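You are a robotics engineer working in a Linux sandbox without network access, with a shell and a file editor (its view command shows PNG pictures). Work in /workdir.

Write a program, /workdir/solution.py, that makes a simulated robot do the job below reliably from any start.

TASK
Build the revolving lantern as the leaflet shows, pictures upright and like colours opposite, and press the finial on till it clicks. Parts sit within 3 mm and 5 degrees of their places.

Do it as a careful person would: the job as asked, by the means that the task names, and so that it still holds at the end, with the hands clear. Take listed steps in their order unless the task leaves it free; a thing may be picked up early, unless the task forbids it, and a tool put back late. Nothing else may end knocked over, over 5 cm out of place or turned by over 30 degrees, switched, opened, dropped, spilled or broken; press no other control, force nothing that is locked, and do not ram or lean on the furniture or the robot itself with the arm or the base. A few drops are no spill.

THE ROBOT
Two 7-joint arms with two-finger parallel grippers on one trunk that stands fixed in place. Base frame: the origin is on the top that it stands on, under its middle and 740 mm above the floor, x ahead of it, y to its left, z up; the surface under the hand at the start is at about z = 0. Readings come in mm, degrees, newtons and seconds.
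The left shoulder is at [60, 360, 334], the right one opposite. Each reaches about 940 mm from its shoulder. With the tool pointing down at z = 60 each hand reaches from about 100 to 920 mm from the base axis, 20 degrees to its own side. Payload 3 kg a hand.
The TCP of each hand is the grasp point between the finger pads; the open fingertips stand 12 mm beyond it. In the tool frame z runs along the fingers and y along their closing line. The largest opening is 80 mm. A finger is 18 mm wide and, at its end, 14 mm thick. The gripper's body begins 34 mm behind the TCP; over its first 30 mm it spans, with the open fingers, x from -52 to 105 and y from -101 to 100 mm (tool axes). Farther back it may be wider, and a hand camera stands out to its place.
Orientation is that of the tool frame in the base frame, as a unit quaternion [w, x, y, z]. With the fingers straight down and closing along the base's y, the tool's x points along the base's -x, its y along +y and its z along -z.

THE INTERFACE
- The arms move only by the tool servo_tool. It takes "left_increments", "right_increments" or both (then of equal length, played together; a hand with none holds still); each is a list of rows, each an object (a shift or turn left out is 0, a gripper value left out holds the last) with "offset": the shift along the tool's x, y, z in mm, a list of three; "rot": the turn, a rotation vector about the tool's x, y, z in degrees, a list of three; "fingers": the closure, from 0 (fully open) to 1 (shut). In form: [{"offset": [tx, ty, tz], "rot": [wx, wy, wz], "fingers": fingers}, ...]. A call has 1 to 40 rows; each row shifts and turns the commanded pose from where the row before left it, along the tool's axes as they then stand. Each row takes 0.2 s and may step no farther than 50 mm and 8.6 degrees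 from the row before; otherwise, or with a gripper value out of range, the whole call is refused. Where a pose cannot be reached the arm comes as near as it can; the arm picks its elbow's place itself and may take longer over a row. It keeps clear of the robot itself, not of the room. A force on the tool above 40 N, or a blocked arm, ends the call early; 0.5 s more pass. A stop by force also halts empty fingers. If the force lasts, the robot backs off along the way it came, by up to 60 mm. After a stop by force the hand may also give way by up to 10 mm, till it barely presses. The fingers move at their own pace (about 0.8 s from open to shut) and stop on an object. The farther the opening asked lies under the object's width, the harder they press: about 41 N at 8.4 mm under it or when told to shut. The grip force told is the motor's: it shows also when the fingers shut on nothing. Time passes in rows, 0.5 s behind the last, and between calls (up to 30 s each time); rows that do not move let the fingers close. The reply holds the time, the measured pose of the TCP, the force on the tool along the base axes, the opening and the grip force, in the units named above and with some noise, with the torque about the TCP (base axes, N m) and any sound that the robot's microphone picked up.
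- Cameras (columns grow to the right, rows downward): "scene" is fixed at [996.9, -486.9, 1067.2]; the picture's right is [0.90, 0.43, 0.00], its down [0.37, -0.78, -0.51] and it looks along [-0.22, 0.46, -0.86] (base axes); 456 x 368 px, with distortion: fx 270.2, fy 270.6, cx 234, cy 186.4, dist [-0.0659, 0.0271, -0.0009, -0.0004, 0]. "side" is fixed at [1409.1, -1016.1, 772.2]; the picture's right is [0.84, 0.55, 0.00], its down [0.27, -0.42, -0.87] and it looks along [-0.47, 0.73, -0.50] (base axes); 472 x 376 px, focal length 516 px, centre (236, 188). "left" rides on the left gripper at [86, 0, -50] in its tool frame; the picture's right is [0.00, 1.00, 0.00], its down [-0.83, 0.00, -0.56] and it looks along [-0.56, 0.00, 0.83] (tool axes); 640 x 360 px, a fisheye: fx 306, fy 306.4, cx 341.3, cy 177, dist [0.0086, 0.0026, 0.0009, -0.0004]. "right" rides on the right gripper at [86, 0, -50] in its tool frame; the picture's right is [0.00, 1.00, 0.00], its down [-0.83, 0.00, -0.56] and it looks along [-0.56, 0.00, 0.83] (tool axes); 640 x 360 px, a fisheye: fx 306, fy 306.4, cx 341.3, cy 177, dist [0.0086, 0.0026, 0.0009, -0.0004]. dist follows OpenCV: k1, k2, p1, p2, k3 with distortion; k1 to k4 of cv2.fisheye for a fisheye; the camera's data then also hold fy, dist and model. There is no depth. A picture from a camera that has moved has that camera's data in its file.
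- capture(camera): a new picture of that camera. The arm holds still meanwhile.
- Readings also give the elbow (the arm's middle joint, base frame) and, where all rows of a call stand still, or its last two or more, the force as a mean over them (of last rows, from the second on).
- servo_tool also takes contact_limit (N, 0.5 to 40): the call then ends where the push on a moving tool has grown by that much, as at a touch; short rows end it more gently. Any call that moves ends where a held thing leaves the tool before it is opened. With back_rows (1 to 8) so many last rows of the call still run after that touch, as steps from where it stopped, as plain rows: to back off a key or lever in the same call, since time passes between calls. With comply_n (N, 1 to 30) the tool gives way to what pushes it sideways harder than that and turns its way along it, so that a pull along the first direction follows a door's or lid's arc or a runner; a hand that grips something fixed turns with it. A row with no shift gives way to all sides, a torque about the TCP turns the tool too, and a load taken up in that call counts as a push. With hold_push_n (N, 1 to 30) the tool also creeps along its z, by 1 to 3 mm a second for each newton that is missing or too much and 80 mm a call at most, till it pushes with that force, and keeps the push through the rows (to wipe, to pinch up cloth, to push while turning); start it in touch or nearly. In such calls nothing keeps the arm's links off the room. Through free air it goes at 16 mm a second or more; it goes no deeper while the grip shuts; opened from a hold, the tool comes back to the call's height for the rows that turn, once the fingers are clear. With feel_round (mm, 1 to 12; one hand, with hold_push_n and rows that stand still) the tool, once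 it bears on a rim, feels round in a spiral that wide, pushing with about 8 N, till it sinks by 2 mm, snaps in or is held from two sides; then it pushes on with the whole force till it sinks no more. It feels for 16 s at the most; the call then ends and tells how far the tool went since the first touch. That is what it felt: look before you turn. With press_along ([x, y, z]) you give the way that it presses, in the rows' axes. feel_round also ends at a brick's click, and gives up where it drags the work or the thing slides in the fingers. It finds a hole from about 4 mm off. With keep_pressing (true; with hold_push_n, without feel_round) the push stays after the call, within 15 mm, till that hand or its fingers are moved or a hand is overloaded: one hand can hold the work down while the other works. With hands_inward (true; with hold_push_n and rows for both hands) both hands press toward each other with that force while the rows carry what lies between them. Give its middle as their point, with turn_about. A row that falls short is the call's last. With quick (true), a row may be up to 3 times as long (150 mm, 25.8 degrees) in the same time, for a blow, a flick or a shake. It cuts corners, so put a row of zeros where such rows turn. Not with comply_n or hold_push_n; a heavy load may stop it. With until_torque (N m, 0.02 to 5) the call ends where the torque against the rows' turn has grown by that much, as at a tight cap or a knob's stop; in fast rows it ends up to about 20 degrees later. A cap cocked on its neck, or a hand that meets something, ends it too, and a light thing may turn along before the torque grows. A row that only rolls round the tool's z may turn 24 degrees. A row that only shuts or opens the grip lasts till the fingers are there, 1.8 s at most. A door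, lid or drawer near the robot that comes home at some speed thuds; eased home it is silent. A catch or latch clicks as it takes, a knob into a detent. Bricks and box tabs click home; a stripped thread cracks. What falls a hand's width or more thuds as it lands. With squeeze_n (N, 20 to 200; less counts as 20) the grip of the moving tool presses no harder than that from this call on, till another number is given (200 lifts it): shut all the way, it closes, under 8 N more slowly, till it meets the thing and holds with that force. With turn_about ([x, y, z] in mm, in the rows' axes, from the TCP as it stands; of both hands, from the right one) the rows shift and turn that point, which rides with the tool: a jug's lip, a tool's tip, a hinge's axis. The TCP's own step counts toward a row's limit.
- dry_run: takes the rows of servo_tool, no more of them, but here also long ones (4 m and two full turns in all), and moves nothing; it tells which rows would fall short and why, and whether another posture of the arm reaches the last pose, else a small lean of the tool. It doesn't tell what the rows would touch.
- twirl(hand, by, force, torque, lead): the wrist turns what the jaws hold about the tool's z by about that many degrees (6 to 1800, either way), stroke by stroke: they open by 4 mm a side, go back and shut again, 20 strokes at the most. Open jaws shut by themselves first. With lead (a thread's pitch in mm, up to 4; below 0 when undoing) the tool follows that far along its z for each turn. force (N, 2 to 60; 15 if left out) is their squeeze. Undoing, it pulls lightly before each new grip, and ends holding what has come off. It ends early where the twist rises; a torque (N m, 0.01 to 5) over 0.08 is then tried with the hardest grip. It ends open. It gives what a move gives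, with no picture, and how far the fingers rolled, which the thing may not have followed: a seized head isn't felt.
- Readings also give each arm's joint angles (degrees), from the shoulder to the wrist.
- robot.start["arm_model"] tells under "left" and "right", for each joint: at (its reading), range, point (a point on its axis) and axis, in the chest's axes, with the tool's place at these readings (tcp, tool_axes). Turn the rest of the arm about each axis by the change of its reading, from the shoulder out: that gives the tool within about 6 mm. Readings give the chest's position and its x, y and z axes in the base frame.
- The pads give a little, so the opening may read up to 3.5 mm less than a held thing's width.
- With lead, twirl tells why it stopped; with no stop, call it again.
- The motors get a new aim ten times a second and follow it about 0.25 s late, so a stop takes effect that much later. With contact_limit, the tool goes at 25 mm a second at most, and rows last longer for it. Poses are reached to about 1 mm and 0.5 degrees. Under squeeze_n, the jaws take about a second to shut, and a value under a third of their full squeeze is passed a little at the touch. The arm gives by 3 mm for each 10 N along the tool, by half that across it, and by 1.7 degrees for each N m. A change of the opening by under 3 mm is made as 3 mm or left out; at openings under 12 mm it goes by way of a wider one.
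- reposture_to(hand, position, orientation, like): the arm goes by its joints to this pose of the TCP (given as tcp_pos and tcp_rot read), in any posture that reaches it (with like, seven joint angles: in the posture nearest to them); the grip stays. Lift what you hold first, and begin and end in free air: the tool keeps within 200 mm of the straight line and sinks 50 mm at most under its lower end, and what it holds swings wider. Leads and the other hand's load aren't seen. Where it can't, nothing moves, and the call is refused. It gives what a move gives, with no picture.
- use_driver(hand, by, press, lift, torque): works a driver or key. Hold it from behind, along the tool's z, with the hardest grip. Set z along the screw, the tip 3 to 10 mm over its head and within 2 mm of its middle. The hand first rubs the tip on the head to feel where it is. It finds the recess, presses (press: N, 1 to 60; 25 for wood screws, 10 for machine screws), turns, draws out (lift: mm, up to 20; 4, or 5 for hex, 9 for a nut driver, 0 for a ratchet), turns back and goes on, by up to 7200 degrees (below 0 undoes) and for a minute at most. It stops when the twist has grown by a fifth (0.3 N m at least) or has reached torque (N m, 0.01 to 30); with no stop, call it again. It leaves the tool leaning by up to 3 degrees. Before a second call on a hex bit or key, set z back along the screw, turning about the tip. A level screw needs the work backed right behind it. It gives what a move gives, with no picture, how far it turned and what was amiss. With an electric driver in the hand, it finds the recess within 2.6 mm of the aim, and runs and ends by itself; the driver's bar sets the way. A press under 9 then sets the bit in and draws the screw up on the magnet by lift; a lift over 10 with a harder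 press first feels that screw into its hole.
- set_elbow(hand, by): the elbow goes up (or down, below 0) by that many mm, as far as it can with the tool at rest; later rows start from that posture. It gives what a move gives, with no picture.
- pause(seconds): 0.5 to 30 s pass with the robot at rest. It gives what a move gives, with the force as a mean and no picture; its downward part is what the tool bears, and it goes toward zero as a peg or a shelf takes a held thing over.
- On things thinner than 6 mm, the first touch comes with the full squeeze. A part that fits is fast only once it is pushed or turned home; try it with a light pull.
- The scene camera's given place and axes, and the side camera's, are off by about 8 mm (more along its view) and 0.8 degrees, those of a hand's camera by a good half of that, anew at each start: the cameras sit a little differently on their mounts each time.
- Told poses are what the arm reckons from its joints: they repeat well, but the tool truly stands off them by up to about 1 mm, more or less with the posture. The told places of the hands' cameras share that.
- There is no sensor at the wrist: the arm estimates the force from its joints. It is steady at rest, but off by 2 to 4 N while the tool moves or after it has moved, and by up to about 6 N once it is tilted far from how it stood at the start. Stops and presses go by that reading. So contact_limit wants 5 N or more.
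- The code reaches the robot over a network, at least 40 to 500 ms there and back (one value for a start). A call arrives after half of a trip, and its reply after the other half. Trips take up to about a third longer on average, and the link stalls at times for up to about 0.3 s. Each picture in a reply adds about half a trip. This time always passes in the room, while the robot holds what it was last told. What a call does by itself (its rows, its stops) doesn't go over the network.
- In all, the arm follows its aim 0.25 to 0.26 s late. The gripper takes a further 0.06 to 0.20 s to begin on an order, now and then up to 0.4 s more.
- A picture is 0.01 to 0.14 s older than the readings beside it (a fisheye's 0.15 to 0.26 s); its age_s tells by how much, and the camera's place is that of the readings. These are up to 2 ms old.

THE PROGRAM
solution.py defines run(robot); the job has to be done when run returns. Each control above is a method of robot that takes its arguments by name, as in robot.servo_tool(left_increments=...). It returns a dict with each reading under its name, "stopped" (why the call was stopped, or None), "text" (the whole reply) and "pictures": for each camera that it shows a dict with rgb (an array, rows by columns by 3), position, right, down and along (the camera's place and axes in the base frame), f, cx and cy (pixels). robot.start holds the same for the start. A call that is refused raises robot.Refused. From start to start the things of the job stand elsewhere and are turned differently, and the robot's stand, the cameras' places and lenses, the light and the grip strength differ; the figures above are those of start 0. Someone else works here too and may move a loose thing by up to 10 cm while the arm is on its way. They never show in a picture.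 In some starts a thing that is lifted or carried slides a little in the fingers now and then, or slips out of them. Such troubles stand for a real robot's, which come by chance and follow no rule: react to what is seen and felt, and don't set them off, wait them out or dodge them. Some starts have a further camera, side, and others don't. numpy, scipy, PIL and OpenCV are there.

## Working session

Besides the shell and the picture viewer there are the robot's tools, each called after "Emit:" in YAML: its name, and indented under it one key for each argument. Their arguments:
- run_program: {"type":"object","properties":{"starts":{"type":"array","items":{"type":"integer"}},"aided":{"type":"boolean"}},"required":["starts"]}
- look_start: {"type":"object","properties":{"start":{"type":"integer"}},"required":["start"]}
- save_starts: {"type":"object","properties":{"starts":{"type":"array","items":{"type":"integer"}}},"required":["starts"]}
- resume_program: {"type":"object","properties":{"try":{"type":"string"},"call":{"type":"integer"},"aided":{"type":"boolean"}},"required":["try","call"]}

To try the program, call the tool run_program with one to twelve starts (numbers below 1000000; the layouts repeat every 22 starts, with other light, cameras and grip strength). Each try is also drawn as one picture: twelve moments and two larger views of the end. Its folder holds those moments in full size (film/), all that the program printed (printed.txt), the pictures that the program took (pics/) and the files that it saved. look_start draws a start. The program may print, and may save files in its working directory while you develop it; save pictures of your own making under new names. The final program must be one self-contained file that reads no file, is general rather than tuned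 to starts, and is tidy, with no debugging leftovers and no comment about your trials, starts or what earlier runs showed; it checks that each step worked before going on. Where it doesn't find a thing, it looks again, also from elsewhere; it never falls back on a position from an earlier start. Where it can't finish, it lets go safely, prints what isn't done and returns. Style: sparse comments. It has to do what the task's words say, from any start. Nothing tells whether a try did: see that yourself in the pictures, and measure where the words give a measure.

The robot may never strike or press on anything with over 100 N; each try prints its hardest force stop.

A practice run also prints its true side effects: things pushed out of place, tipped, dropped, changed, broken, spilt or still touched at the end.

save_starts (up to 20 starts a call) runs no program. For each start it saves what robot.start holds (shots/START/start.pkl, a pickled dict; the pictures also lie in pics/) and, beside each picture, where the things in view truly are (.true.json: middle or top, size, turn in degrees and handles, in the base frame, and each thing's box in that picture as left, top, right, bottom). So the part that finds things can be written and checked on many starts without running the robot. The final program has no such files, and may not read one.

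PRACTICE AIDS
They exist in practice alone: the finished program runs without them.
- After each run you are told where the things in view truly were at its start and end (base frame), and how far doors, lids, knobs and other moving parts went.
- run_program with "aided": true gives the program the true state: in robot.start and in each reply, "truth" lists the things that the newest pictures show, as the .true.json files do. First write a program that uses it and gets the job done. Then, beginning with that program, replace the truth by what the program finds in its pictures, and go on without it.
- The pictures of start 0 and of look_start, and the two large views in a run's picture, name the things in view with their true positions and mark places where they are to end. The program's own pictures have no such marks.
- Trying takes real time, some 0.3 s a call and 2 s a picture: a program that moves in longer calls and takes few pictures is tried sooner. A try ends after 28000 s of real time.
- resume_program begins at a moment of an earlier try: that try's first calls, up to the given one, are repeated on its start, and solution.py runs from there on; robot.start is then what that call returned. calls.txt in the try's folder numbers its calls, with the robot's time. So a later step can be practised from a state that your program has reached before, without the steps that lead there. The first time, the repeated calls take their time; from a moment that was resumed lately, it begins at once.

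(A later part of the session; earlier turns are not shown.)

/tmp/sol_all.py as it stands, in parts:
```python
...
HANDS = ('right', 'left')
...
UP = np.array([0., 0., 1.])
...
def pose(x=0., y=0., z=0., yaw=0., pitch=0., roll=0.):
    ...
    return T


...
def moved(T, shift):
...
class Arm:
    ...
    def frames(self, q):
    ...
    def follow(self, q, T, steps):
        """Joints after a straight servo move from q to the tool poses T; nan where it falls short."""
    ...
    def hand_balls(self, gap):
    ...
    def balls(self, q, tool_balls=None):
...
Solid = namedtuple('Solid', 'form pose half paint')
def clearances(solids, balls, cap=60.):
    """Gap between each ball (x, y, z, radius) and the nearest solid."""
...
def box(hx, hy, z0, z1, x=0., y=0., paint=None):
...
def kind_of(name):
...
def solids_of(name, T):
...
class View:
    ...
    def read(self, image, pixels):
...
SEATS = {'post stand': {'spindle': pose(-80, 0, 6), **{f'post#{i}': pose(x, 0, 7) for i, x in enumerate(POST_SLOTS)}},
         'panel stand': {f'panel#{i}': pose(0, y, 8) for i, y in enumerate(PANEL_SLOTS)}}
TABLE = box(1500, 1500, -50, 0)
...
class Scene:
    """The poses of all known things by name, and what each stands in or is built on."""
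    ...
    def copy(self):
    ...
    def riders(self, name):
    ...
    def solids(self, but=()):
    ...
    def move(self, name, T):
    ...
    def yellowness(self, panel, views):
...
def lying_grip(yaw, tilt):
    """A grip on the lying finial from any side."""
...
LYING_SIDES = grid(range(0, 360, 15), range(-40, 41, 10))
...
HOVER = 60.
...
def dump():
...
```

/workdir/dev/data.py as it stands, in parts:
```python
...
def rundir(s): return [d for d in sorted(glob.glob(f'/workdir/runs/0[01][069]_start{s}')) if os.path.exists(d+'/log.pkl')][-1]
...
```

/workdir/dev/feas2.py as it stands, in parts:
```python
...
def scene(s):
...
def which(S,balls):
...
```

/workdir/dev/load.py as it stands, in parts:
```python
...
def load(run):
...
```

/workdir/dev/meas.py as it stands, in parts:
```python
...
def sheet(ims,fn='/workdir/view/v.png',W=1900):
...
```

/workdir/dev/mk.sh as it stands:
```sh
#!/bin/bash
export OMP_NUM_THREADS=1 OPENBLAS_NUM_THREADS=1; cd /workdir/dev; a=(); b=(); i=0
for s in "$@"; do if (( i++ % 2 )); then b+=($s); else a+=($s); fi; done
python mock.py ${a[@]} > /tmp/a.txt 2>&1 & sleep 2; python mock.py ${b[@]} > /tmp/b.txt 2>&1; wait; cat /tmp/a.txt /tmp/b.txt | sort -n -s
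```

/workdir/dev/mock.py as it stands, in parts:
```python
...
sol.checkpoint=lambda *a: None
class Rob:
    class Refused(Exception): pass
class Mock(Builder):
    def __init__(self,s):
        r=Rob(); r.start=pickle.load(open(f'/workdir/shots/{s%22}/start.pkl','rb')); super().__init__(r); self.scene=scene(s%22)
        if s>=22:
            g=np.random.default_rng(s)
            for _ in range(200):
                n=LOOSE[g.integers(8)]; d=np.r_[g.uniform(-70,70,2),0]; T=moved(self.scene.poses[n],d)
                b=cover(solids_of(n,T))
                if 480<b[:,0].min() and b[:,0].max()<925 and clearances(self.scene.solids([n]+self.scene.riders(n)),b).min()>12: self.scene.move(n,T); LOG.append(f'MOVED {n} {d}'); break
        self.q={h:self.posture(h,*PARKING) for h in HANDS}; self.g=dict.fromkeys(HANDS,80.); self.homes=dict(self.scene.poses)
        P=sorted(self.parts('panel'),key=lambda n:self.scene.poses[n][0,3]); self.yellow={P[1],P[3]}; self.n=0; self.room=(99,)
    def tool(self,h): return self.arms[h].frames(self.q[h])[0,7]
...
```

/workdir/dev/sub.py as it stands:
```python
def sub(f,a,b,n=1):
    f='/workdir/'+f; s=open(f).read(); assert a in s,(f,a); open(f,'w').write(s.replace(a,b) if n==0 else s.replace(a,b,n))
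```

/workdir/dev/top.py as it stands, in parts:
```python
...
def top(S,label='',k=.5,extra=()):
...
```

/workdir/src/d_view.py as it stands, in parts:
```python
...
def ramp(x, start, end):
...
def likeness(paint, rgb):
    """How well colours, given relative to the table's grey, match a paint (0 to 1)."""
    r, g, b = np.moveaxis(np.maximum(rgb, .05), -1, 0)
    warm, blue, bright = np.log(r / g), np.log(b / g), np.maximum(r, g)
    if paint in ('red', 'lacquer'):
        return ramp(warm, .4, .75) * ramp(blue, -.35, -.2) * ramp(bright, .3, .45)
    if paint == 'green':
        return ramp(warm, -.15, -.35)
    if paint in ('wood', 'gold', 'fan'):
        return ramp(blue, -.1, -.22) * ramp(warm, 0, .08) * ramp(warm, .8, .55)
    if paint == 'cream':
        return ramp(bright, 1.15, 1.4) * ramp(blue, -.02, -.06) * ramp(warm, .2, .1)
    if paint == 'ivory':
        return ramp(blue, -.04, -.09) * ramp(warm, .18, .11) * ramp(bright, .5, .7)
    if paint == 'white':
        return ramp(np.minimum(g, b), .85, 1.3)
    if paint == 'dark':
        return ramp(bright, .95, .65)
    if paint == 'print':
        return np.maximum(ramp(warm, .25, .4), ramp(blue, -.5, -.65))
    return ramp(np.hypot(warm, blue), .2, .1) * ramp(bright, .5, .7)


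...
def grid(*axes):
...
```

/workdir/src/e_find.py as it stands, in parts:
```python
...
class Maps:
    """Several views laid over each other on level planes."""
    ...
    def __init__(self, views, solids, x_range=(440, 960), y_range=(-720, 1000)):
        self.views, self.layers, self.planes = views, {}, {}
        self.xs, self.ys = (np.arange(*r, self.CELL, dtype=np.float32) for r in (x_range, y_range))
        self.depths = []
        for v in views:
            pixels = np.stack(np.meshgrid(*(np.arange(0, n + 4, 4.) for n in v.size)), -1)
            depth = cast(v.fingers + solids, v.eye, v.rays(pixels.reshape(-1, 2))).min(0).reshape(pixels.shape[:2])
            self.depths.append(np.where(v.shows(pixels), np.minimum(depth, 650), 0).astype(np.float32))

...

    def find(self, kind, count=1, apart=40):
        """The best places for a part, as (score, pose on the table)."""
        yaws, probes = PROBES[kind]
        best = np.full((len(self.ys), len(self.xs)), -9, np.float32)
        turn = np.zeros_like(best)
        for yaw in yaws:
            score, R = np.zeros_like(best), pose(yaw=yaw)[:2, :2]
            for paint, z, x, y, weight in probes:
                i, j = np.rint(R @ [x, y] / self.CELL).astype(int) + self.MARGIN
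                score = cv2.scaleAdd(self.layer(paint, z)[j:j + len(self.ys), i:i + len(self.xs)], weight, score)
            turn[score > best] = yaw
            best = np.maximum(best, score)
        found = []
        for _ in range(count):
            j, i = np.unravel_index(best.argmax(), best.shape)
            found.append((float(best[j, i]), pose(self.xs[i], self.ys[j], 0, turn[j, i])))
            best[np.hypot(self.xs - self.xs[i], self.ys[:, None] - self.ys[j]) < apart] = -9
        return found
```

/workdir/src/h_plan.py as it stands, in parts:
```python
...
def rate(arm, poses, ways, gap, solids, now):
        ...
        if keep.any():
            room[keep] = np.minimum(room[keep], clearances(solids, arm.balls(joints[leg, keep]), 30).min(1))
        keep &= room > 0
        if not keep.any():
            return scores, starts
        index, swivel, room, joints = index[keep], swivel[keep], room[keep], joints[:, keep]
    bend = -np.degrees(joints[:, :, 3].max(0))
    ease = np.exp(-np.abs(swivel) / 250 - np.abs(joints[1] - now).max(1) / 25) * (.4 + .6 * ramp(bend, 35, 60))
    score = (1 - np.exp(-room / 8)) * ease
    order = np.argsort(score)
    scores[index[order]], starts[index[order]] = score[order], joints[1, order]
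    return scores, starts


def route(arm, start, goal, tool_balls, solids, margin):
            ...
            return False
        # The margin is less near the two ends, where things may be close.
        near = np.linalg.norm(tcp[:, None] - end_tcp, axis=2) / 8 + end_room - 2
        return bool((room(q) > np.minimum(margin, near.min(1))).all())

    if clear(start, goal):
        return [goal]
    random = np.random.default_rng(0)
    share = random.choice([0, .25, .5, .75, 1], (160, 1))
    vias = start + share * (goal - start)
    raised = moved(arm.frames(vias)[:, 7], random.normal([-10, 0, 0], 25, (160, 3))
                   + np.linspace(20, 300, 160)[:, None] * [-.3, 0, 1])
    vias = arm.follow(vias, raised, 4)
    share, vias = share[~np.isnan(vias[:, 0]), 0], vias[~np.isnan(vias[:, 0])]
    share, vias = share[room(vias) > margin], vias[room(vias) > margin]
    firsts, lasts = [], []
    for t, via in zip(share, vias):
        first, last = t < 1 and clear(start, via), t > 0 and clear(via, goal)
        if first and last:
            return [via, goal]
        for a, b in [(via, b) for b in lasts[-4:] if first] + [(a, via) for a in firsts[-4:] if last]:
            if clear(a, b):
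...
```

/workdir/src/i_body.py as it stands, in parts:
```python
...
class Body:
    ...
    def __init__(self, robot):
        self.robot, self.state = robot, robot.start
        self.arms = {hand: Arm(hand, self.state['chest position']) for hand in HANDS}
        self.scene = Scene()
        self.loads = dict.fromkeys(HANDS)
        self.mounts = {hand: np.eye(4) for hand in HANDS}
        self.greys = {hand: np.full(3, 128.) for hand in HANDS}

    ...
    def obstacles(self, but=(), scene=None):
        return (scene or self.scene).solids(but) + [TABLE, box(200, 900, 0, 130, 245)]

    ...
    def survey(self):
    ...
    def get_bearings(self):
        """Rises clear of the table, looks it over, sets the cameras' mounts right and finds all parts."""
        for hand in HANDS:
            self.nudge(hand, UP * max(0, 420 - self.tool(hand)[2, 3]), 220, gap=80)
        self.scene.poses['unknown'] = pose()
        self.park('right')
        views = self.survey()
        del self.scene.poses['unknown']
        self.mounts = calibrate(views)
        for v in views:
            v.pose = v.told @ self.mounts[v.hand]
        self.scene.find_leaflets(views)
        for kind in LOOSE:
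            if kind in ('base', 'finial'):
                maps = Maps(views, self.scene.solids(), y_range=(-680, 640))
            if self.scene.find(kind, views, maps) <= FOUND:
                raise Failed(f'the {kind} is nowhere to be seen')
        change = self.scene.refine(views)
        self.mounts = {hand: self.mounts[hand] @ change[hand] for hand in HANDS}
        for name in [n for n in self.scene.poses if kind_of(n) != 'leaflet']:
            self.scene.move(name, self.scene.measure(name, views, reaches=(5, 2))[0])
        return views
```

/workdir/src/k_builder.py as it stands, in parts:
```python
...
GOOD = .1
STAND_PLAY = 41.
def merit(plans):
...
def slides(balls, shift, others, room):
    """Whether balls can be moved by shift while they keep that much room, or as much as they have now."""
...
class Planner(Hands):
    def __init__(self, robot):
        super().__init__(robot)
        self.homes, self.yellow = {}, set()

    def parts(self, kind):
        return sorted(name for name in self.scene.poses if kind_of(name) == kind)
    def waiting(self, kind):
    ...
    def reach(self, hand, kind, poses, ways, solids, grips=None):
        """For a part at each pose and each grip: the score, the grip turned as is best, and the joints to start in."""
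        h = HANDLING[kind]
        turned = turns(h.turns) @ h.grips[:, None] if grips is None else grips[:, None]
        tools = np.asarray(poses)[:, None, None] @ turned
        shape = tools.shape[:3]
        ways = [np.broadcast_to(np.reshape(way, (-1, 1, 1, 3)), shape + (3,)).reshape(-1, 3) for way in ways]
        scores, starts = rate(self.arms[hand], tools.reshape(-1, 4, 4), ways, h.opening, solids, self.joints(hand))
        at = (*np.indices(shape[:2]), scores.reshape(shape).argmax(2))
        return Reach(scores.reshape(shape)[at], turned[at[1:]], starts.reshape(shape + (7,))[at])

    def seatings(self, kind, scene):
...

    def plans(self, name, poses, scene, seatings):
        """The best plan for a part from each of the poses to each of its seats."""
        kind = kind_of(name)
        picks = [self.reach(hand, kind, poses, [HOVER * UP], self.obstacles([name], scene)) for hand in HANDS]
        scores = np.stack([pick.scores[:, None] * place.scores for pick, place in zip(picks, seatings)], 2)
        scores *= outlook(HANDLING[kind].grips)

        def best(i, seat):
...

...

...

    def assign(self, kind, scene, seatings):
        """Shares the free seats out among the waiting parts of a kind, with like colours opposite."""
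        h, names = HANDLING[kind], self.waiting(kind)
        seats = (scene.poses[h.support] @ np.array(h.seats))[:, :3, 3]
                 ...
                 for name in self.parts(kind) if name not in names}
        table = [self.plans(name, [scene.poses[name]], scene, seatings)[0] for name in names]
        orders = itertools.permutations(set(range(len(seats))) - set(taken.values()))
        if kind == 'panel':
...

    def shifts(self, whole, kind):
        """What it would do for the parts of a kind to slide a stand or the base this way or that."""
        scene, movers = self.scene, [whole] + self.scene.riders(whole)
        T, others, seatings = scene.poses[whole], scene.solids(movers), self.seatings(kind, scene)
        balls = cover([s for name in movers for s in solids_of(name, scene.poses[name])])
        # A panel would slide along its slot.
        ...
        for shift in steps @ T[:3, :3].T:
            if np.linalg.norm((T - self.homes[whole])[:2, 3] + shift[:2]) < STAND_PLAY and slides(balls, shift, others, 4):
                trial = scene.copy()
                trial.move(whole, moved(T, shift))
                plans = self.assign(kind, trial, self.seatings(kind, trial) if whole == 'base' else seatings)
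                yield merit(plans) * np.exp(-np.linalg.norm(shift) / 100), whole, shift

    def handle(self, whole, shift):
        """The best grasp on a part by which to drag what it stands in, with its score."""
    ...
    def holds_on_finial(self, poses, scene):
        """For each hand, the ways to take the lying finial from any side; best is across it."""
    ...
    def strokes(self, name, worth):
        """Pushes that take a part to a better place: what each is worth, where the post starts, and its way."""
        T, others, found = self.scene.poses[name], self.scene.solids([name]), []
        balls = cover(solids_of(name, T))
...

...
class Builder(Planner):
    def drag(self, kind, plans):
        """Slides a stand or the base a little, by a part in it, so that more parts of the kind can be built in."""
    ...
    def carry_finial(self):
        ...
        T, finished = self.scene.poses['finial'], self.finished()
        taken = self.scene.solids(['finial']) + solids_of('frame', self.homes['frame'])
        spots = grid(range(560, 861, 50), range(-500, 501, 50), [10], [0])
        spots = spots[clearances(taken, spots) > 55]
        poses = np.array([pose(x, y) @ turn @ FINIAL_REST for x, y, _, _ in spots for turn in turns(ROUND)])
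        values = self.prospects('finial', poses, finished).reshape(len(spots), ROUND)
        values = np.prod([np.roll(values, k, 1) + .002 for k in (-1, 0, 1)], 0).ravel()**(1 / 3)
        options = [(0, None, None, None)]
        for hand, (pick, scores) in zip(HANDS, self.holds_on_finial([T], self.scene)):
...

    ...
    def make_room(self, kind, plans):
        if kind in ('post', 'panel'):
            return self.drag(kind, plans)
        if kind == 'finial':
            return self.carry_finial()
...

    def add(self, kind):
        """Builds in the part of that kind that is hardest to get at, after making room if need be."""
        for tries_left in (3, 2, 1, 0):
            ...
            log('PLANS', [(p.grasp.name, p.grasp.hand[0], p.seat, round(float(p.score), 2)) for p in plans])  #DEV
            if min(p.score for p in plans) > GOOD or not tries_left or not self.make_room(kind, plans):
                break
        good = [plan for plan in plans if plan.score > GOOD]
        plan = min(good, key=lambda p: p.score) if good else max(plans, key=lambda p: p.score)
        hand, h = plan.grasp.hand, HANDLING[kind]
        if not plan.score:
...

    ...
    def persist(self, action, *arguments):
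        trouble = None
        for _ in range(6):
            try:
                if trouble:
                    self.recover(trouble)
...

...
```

View /workdir/view/v.png

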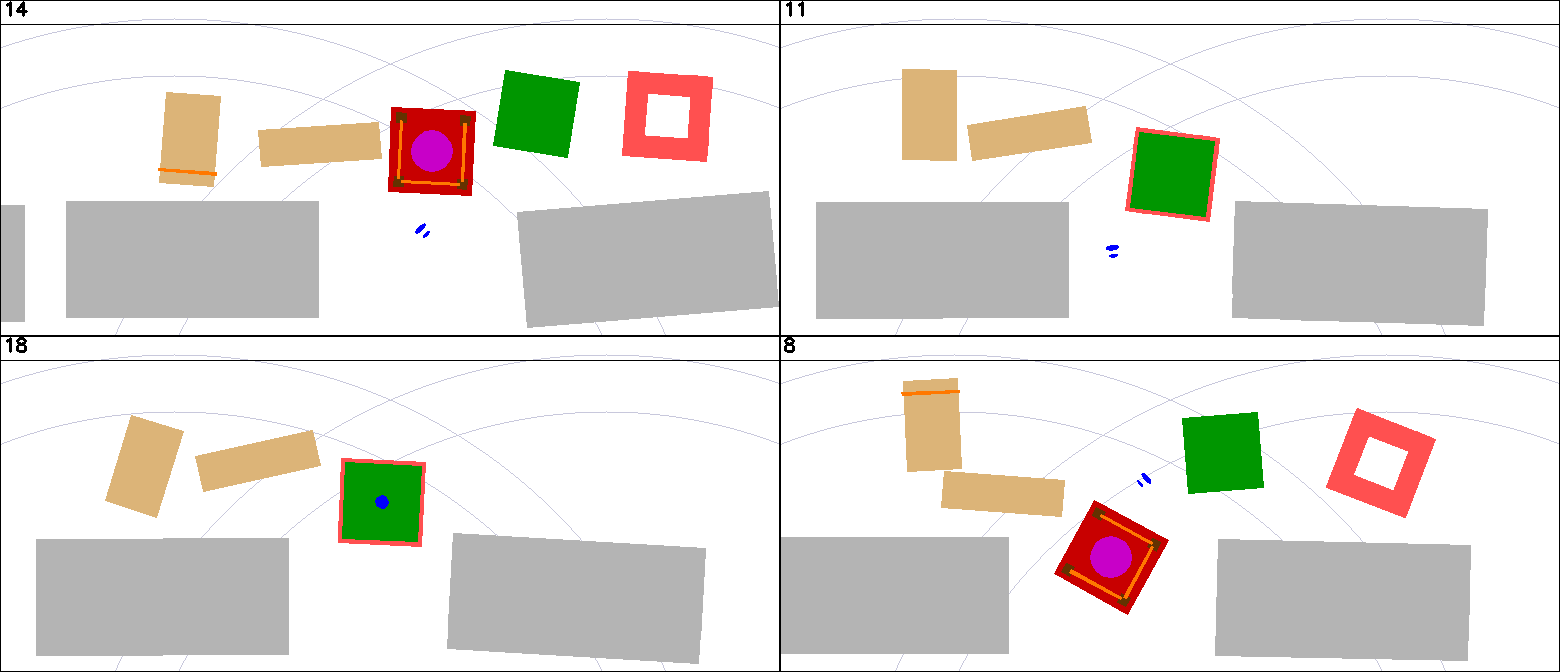

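```bash
cd /workdir/dev; python - <<'E'
from sub import sub
f='src/h_plan.py'
sub(f,"score = (1 - np.exp(-room / 8)) * ease","score = (1 - np.exp(-(room / 8)**1.6)) * ease")
sub(f,'''    share = random.choice([0, .25, .5, .75, 1], (160, 1))
    vias = start + share * (goal - start)
    raised = moved(arm.frames(vias)[:, 7], random.normal([-10, 0, 0], 25, (160, 3))
                   + np.linspace(20, 300, 160)[:, None] * [-.3, 0, 1])
    vias = arm.follow(vias, raised, 4)
''','''    share = random.choice([0, .25, .5, .75, 1], (240, 1), p=[.27, .14, .18, .14, .27])
    vias, rise = start + share * (goal - start), np.linspace(20, 330, 240)[:, None]
    aside = random.normal([-.25, 0, 0], [.25, .25, 0], (240, 3)) * random.choice([0, 1, 1], (240, 1))
    vias = arm.follow(vias, moved(arm.frames(vias)[:, 7], rise * (UP + aside)), 4)
''')
sub('src/d_view.py',"    if paint == 'white':","    if paint == 'colour':\n        return ramp(np.hypot(warm, blue), .2, .3)\n    if paint == 'white':")
sub('src/e_find.py','''    def find(self, kind, count=1''','''    def clutter(self):
        """Low blocks wherever something coloured lies on the table."""
        layer = self.layer('colour', 10)[self.MARGIN:-self.MARGIN, self.MARGIN:-self.MARGIN]
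        rows, columns = np.nonzero(cv2.erode(layer, np.ones((3, 3))) > .6)
        cells = np.unique(np.rint(np.c_[self.xs[columns], self.ys[rows]] / 16), axis=0) * 16
        return [box(10, 10, 0, 10, x, y) for x, y in cells]

    def find(self, kind, count=1''')
f='src/i_body.py'
sub(f,"        self.scene = Scene()\n","        self.scene, self.clutter = Scene(), []\n")
sub(f,".solids(but) + [TABLE,",".solids(but) + self.clutter + [TABLE,")
sub(f,'''reaches=(5, 2))[0])
        return views''','''reaches=(5, 2))[0])
        self.clutter = Maps(views, self.scene.solids(), (500, 920), (-560, 560)).clutter()
        return views''')
f='src/k_builder.py'
sub(f,"        self.homes, self.yellow = {}, set()\n","        self.homes, self.yellow = {}, set()\n        self.doubt, self.random = 0., np.random.default_rng(0)\n")
sub(f,'''        at = (*np.indices(shape[:2])''','''        scores *= 1 - self.doubt * self.random.random(len(scores))**.3
        at = (*np.indices(shape[:2])''')
sub(f,'''        T, others, seatings = scene.poses[whole], scene.solids(movers), self.seatings(kind, scene)
''','''        T, seatings = scene.poses[whole], self.seatings(kind, scene)
        empty = [stand for stand in SEATS if not scene.riders(stand)]
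''')
sub(f,'''            if np.linalg.norm((T - self.homes[whole])[:2, 3] + shift[:2]) < STAND_PLAY and slides(balls, shift, others, 4):
                trial = scene.copy()
                trial.move(whole, moved(T, shift))
                plans = self.assign(kind, trial, self.seatings(kind, trial) if whole == 'base' else seatings)
                yield merit(plans) * np.exp(-np.linalg.norm(shift) / 100), whole, shift
''','''            if (np.linalg.norm((T - self.homes[whole])[:2, 3] + shift[:2]) < STAND_PLAY
                    and slides(balls, shift, scene.solids(movers + empty) + self.clutter, 4)):
                trial = scene.copy()
                trial.move(whole, moved(T, shift))
                plans = self.assign(kind, trial, self.seatings(kind, trial) if whole == 'base' else seatings)
                bump = 1 if slides(balls, shift, scene.solids(movers), 4) else .2
                yield merit(plans) * bump * np.exp(-np.linalg.norm(shift) / 100), whole, shift
''')
sub(f,"T, others, found = self.scene.poses[name], self.scene.solids([name]), []","T, others, found = self.scene.poses[name], self.scene.solids([name]) + self.clutter, []")
sub(f,'''        taken = self.scene.solids(['finial']) + solids_of('frame', self.homes['frame'])
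        spots = grid(range(560, 861, 50), range(-500, 501, 50), [10], [0])
        spots = spots[clearances(taken, spots) > 55]
''','''        taken = self.scene.solids(['finial']) + self.clutter + solids_of('frame', self.homes['frame'])
        spots = grid(range(550, 851, 30), range(-450, 451, 30), [10], [0])
        spots = spots[clearances(taken, spots) > 48]
''')
sub(f,'''        values = np.prod([np.roll(values, k, 1) + .002 for k in (-1, 0, 1)], 0).ravel()**(1 / 3)
''','''        values = np.prod([np.roll(values, k, 1) for k in (-1, 0, 1)], 0).ravel()**(1 / 3)
        # Failing that, it goes where the other hand can take it over.
        shared = [self.reach(hand, 'finial', poses, [HOVER * UP], self.obstacles(['finial'], finished),
                             np.array([lying_grip(0, 0), lying_grip(180, 0)])).scores.max(1) for hand in HANDS]
        values = np.maximum(values, .3 * np.min(shared, 0) + .002)
''')
sub(f,'''        if kind in ('post', 'panel'):
            return self.drag(kind, plans)
''','''        if kind in ('post', 'panel'):
            return (max(p.score for p in plans) < GOOD or not self.only_crowded(kind)) and self.drag(kind, plans)
''')
sub(f,'''    def assign(self, kind, scene, seatings):
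        """Shares the free seats out among the waiting parts of a kind, with like colours opposite."""
''','''    def assign(self, kind, scene, seatings, but=()):
        """Shares the free seats out among the waiting parts of a kind, with like colours opposite."""
''')
sub(f,"table = [self.plans(name, [scene.poses[name]], scene, seatings)[0] for name in names]","table = [self.plans(name, [scene.poses[name]], scene, seatings, but)[0] for name in names]")
sub(f,"def plans(self, name, poses, scene, seatings):","def plans(self, name, poses, scene, seatings, but=()):")
sub(f,"self.obstacles([name], scene)) for hand in HANDS]\n        scores = np.stack","self.obstacles([name, *but], scene)) for hand in HANDS]\n        scores = np.stack")
sub(f,'''    def shifts(self''','''    def only_crowded(self, kind):
        """Whether each waiting part of the kind can be built in once the others are out of its way."""
        plans = self.assign(kind, self.scene, self.seatings(kind, self.scene), self.waiting(kind))
        return min(plan.score for plan in plans) > 1.5 * GOOD

    def shifts(self''')
sub(f,'''        trouble = None
        for _ in range(6):
            try:
''','''        trouble = None
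        for self.doubt in (0, 0, .3, .5, .6, .6):
            try:
''')
sub('dev/mock.py',"self.n=0;","self.n=0; self.clutter=clutter(s%22);")
sub('dev/mock.py',"class Rob:","""def clutter(s):
    fn=rundir(s)+'/clutter.pkl'
    if not os.path.exists(fn): pickle.dump([tuple(c) for c in Maps(survey(s),scene(s).solids(),(500,920),(-560,560)).clutter()],open(fn,'wb'))
    return [Solid(*c) for c in pickle.load(open(fn,'rb'))]
class Rob:""")
E
cat > t4.py <<'E'
from mock import *
from top import top,sheet
ims=[]
for s in range(22):
    C=clutter(s); S=scene(s); V=survey(s)
    P=sorted([n for n in S.poses if kind_of(n)=='panel'],key=lambda n:-S.poses[n][0,3])
    print(s,len(C),[round(float(S.yellowness(n,V)),2) for n in P])
    if s%2 or s==0: ims.append(top(S,str(s),.4,[c.pose[:2,3] for c in C]))
sheet(ims,W=1600)
E
python t4.py
```

```text
0 144 [0.37, 0.04, 0.45, -0.07]
1 156 [0.41, 0.06, 0.44, -0.06]
2 166 [0.59, 0.02, 0.6, -0.13]
3 150 [0.3, 0.05, 0.39, -0.08]
4 158 [0.4, 0.03, 0.43, -0.07]
5 149 [0.44, 0.03, 0.48, -0.08]
6 195 [0.35, 0.05, 0.39, -0.03]
7 147 [0.31, 0.07, 0.46, -0.06]
8 279 [0.41, 0.07, 0.38, -0.05]
9 159 [0.42, 0.02, 0.4, -0.07]
10 155 [0.42, 0.05, 0.43, -0.09]
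11 165 [0.5, 0.05, 0.48, -0.08]
12 137 [0.55, -0.0, 0.54, -0.06]
13 161 [0.55, 0.02, 0.58, -0.08]
14 145 [0.52, 0.04, 0.48, -0.05]
15 140 [0.41, 0.05, 0.4, -0.06]
16 165 [0.41, 0.05, 0.4, -0.06]
17 162 [0.55, 0.03, 0.45, -0.05]
18 130 [0.58, 0.02, 0.55, -0.07]
19 288 [0.52, -0.0, 0.49, -0.07]
20 171 [0.38, 0.05, 0.43, -0.06]
21 161 [0.55, 0.04, 0.48, -0.07]
```

View /workdir/view/v.png

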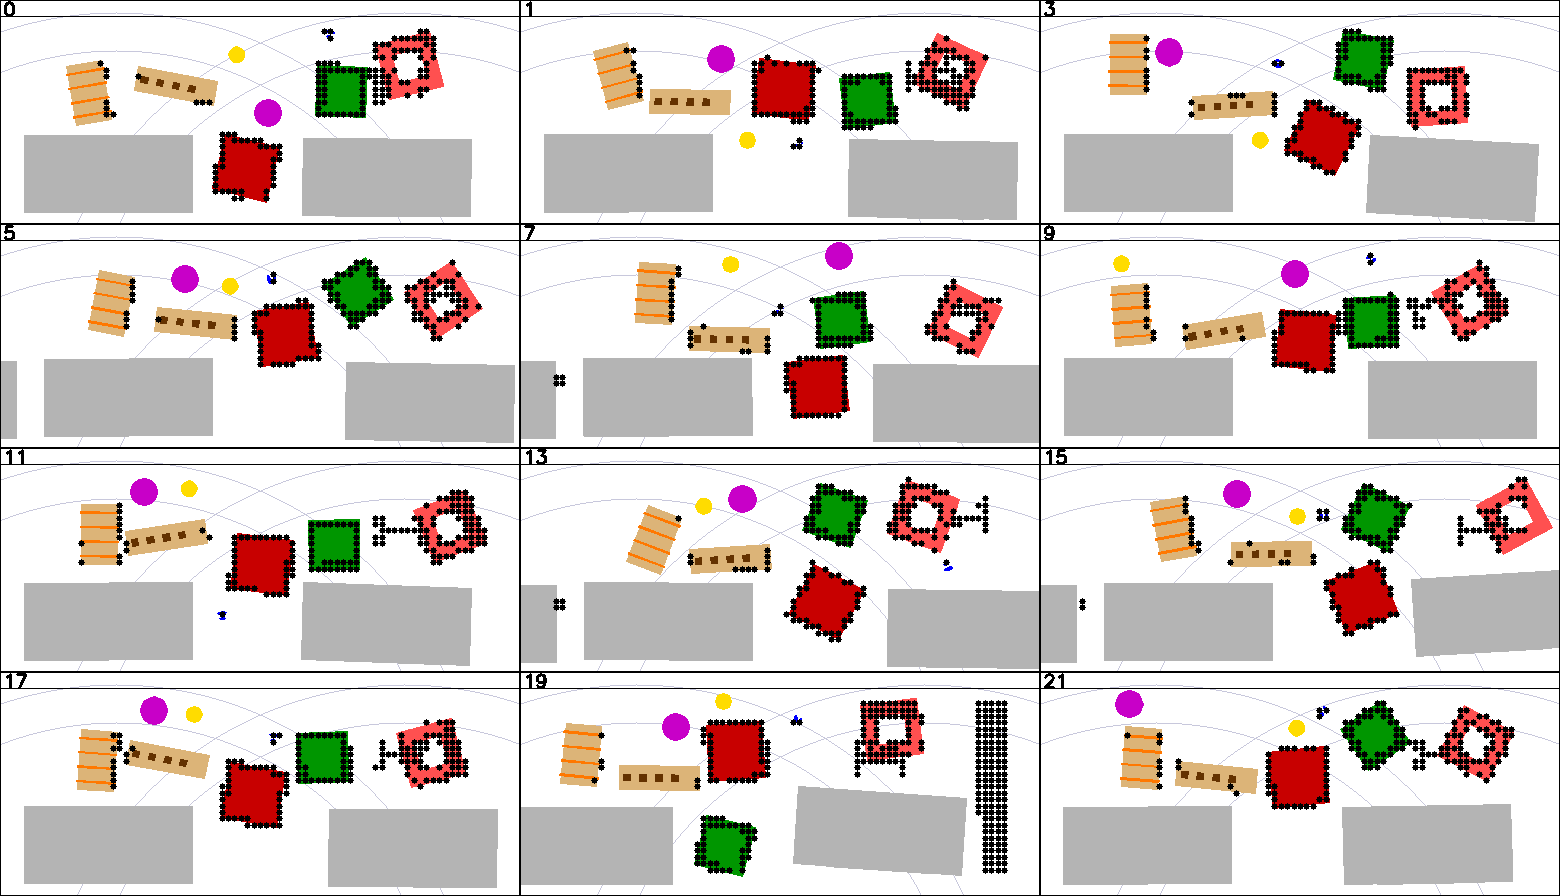

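```bash
cd /workdir/dev; python - <<'E'
from sub import sub
f='src/e_find.py'
sub(f,'''        """Low blocks wherever something coloured lies on the table."""''','''        """Low blocks wherever something coloured shows beside the known things."""''')
sub(f,'''        cells = np.unique(np.rint(np.c_[self.xs[columns], self.ys[rows]] / 16), axis=0) * 16
''','''        points = np.c_[self.xs[columns], self.ys[rows], np.full((len(rows), 2), [10, 0])]
        cells = np.unique(np.rint(points[clearances(self.solids, points) > 9, :2] / 16), axis=0) * 16
''')
sub(f,"self.views, self.layers, self.planes = views, {}, {}","self.views, self.solids, self.layers, self.planes = views, solids, {}, {}")
E
rm ../runs/*/clutter.pkl; ./mk.sh $(seq 0 21) | sed -E 's/ (po|pa|sp|fr|ro|dr)[lr]-?[0-9]+:\.[5-9][0-9]?//g'
```

```text
0 ok (12, '   SHORT finial -5') 24s <RAKE finial 0.07> <STROKE 0.22 [-38.64 -10.35 0. ]> <carry> lil30:.56 <DRAG panel stand panel#1 left [39. 7. 0.] 0.042 0.003 0.94> pal-25:.23 pal-20:.37 fir65:.73
1 ok (12, 'JOB post#1 left 0 ') 41s lir10:.89 pol10:.15 <DRAG base post#1 left [-34. 22. 0.] 0.252 0.006 0.99> <carry> <carry> <carry> <carry> fir65:.85
2 ok (3, 'JOB post#2 right 3') 17s lir-30:.57 drl30:.48 pol25:.23 por50:.12 <carry> fir65:.79
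3 ok (10, 'JOB post#2 left 2 ') 26s lir10:.89 <DRAG panel stand panel#2 left [-32. 0. -0.] 0.263 0.006 0.97> <carry> fil65:.85
4 ok (15, 'JOB panel#3 left 2') 35s lir20:.71 <DRAG panel stand panel#1 left [32. 4. 0.] 0.097 0.006 0.94> pal25:.21 <carry> <carry> fir65:.67
5 ok (13, 'JOB light left 0 0') 10s <carry> <carry> lil-20:.52 fir70:.7
6 ok (1, 'JOB post#2 left 3 ') 23s lil-40:.21 pol50:.01 <carry> <carry> fil65:.83
7 FAILED the post is out of reach (11, 'JOB light left 0 0') 35s <RAKE light 0.04> <STROKE 0.12 [-42.43 42.43 0. ]> lil-20:.39 <TROUBLE the post is out of reach> <TROUBLE the post is out of reach> <TROUBLE the post is out of reach> <TROUBLE the post is out of reach> <TROUBLE the post is out of reach> <TROUBLE the post is out of reach>
8 FAILED the left arm finds no clear way (26, 'JOB spindle left 0') 43s lil0:.89 pol50:.19 <TROUBLE the left arm finds no clear way> pol50:.19 <TROUBLE the left arm finds no clear way> pol50:.1 <TROUBLE the left arm finds no clear way> <DRAG post stand post#1 left [ -3. -36. 0.] 0.0 0.0 0.12> <TROUBLE the left arm finds no clear way> <DRAG post stand post#1 left [ -1. -18. 0.] 0.0 0.0 0.11> <TROUBLE the left arm finds no clear way> pol50:.05 <TROUBLE the left arm finds no clear way>
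9 ok (8, 'JOB post#2 left 2 ') 33s <RAKE finial 0.15> <STROKE 0.28 [-38.64 -10.35 0. ]> <carry> <RAKE light 0.13> <STROKE 0.18 [-57.5 99.59 0. ]> lil30:.69 pol-25:.26 <DRAG panel stand panel#1 left [40. 3. 0.] 0.247 0.007 0.97> <carry> <carry> fir65:.71
10 FAILED the post is out of reach (11, 'JOB light left 0 0') 28s lil0:.62 por50:.43 <TROUBLE the post is out of reach> <TROUBLE the post is out of reach> <TROUBLE the post is out of reach> <TROUBLE the post is out of reach> <TROUBLE the post is out of reach> <TROUBLE the post is out of reach>
11 FAILED the right arm finds no clear way (13, 'JOB light left 0 0') 52s <RAKE light 0.21> <STROKE 0.28 -6.47 -24.15 0. ]> lil-30:.39 <DRAG panel stand panel#1 left [24. -0. -0.] 0.368 0.008 0.96> <carry> <carry> <TROUBLE the right arm finds no clear way> <carry> <carry> <TROUBLE the right arm finds no clear way> <carry> <carry> <TROUBLE the right arm finds no clear way> <carry> <carry> <TROUBLE the right arm finds no clear way> <carry> <carry> <TROUBLE the right arm finds no clear way> <carry> <carry> <TROUBLE the right arm finds no clear way>
12 ok (13, 'JOB finial left 0 ') 19s lil-10:.72 <DRAG panel stand panel#1 left [23. -6. -0.] 0.528 0.009 0.97> fil65:.21
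13 FAILED the post is out of reach (4, 'JOB light left 0 0') 37s lil-10:.15 <TROUBLE the post is out of reach> <TROUBLE the post is out of reach> <TROUBLE the post is out of reach> <TROUBLE the post is out of reach> <TROUBLE the post is out of reach> <TROUBLE the post is out of reach>
14 FAILED the panel is out of reach (5, 'JOB post#2 left 2 ') 53s <carry> <RAKE light 0.04> <STROKE 0.08 [-57.5 -99.59 0. ]> lil-30:.35 pol15:.25 <TROUBLE the panel is out of reach> <TROUBLE the panel is out of reach> <TROUBLE the panel is out of reach> <TROUBLE the panel is out of reach> <TROUBLE the panel is out of reach> <TROUBLE the panel is out of reach>
15 ok (8, 'JOB post#2 left 1 ') 18s lil-20:.14 pal-10:.49 <carry> <carry> fir65:.79
16 ok (10, 'JOB post#1 left 3 ') 19s lil-10:.56 pol-50:.23 <DRAG panel stand panel#1 left [24. 4. -0.] 0.323 0.008 0.97> fir70:.59
17 ok (9, 'JOB light left 0 0') 25s <carry> <carry> lil-30:.25 <DRAG panel stand panel#1 left [32. -2. 0.] 0.373 0.008 0.97> <carry> <carry> fir65:.81
18 ok (7, '   carry option le') 20s <RAKE light 0.22> <STROKE 0.30 [-24.15 6.47 0. ]> lil-20:.5 <DRAG panel stand panel#1 left [15. -5. -0.] 0.613 0.088 0.97> <carry> fil65:.76
19 ok (6, '   carry option ri') 28s <RAKE finial 0.02> <STROKE 0.04 [-42.43 -42.43 0. ]> <carry> <RAKE light 0.04> <STROKE 0.07 [-12.5 -21.65 0. ]> lil-40:.11 pol50:.45 <DRAG panel stand panel#1 left [16. -2. 0.] 0.214 0.008 0.97> pal30:.46 fir65:.39
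20 ok (10, 'JOB panel#3 left 1') 31s <RAKE light 0.09> <STROKE 0.15 [-42.43 42.43 0. ]> lir-30:.36 <DRAG panel stand panel#1 left [31. 6. 0.] 0.218 0.007 0.96> <carry> <carry> <carry> fir65:.83
21 ok (5, 'DRAG post stand po') 22s <RAKE finial 0.00> lil-30:.4 <RAKE finial 0.09> <STROKE 0.12 [-42.5 73.61 0. ]> <carry> <RAKE drum 0.26> <STROKE 0.36 [-6.47 24.15 0. ]> pol50:.15 <TROUBLE the left arm finds no clear way> pol50:.17 <TROUBLE the left arm finds no clear way> pol50:.11 <TROUBLE the left arm finds no clear way> <DRAG post stand post#2 left [18. -2. -0.] 0.11 0.002 0.14> pol-30:.29 <DRAG panel stand panel#1 left [24. -2. 0.] 0.406 0.008 0.96> fir65:.86
```

```bash
cd /workdir/dev; python - <<'E'
from sub import sub
f='src/k_builder.py'
sub(f,"            return (max(p.score for p in plans) < GOOD or not self.only_crowded(kind)) and self.drag(kind, plans)\n","            return self.drag(kind, plans)\n")
s=open('/workdir/'+f).read()
a=s.index('    def only_crowded('); b=s.index('    def shifts(')
s=s[:a]+'''    def most_urgent(self, kind, plans):
        """The hardest of the good plans goes first, unless it gets easier once other parts are out of its way."""
        if max(plan.score for plan in plans) < GOOD:
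            return max(plans, key=lambda plan: plan.score)
        alone = self.assign(kind, self.scene, self.seatings(kind, self.scene), self.waiting(kind))
        return min([(a.score**3 / plan.score**2, plan) for a, plan in zip(alone, plans) if plan.score >= GOOD],
                   key=lambda option: option[0])[1]

'''+s[b:]
s=s.replace('''        good = [plan for plan in plans if plan.score > GOOD]
        plan = min(good, key=lambda p: p.score) if good else max(plans, key=lambda p: p.score)
''','''        plan = self.most_urgent(kind, plans)
''').replace('"""Builds in the part of that kind that is hardest to get at, after making room if need be."""','"""Builds in one part of that kind, after making room if need be."""')
s=s.replace("if min(p.score for p in plans) > GOOD or not tries_left","if min(p.score for p in plans) > (GOOD if kind == 'light' else 2.5 * GOOD) or not tries_left")
open('/workdir/'+f,'w').write(s)
E
cat > t5.py <<'E'
from mock import *
from feas2 import which
def load(s):
    b=Mock(s); b.scene.poses,b.scene.carriers,b.q,b.homes=pickle.load(open(f'/tmp/st{s}.pkl','rb')); return b
b=load(14)
print([(round(v,3),s.round()) for v,w,s in b.shifts('base','panel')])
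for d in ([-36,0,0],[-36,18,0],[-18,36,0]):
    X=b.scene.copy(); X.move('base',moved(X.poses['base'],d)); print(d,b.seatings('panel',X)[1].scores.max(1), b.seatings('panel',X)[1].scores.argmax(1), b.handle('base',np.array(d,float))[0])
b=load(11); A=b.arms['right']
r,sc=b.holds_on_finial([b.scene.poses['finial']],b.scene)[0]; k=sc[0].argmax(); q=r.starts[0,k]; print(LYING_SIDES[k],sc[0,k],np.degrees(q),np.degrees(b.q['right']))
T=A.frames(q)[0,7]
for h in range(0,300,30):
    x=A.follow(q[None],moved(T,[0,0,h])[None],6); print(h,which(b.scene,A.balls(x,A.hand_balls(42))[0]) if not np.isnan(x[0,0]) else None)
E
python t5.py
```

```text
[(np.float64(0.007), array([-37., -16.,  -0.])), (np.float64(0.007), array([-36.,   2.,   0.])), (np.float64(0.001), array([-35.,  20.,   0.])), (np.float64(0.008), array([-19., -17.,  -0.])), (np.float64(0.008), array([-18.,   1.,   0.])), (np.float64(0.002), array([-17.,  19.,   0.])), (np.float64(0.001), array([-16.,  37.,   0.])), (np.float64(0.008), array([ -1., -18.,  -0.])), (np.float64(0.01), array([0., 0., 0.])), (np.float64(0.002), array([ 1., 18.,  0.])), (np.float64(0.001), array([ 2., 36.,  0.])), (np.float64(0.008), array([ 17., -19.,  -0.])), (np.float64(0.008), array([18., -1., -0.])), (np.float64(0.002), array([19., 17.,  0.])), (np.float64(0.001), array([20., 35.,  0.])), (np.float64(0.007), array([ 35., -20.,  -0.])), (np.float64(0.007), array([36., -2., -0.])), (np.float64(0.001), array([37., 16.,  0.]))]
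[-36, 0, 0] [0.99 0.95 0.99 0.81] [15 29 10  1] 0.953876914908216
[-36, 18, 0] [0.99 0.94 0.99 0.9 ] [15 29 13  1] 0.953876914908216
[-18, 36, 0] [0.99 0.94 0.99 0.78] [15 29 10  1] 0.953876914908216
[330.   0.] 0.6741428481454245 [ 41.56  43.68   0.   -93.39  -0.   137.07  64.54] [  29.1    39.4     0.    -77.13    0.    116.53 -143.75]
0 (8, 'leaflet#1', 97)
30 (-3, 'leaflet#1', 98)
60 (-18, 'leaflet#1', 98)
90 (-25, 'leaflet#1', 71)
120 (-22, 'leaflet#1', 64)
150 (-7, 'leaflet#1', 42)
180 (21, 'leaflet#1', 42)
210 (50, 'leaflet#1', 19)
240 (60, 'leaflet#0', 0)
270 (60, 'leaflet#0', 0)
```

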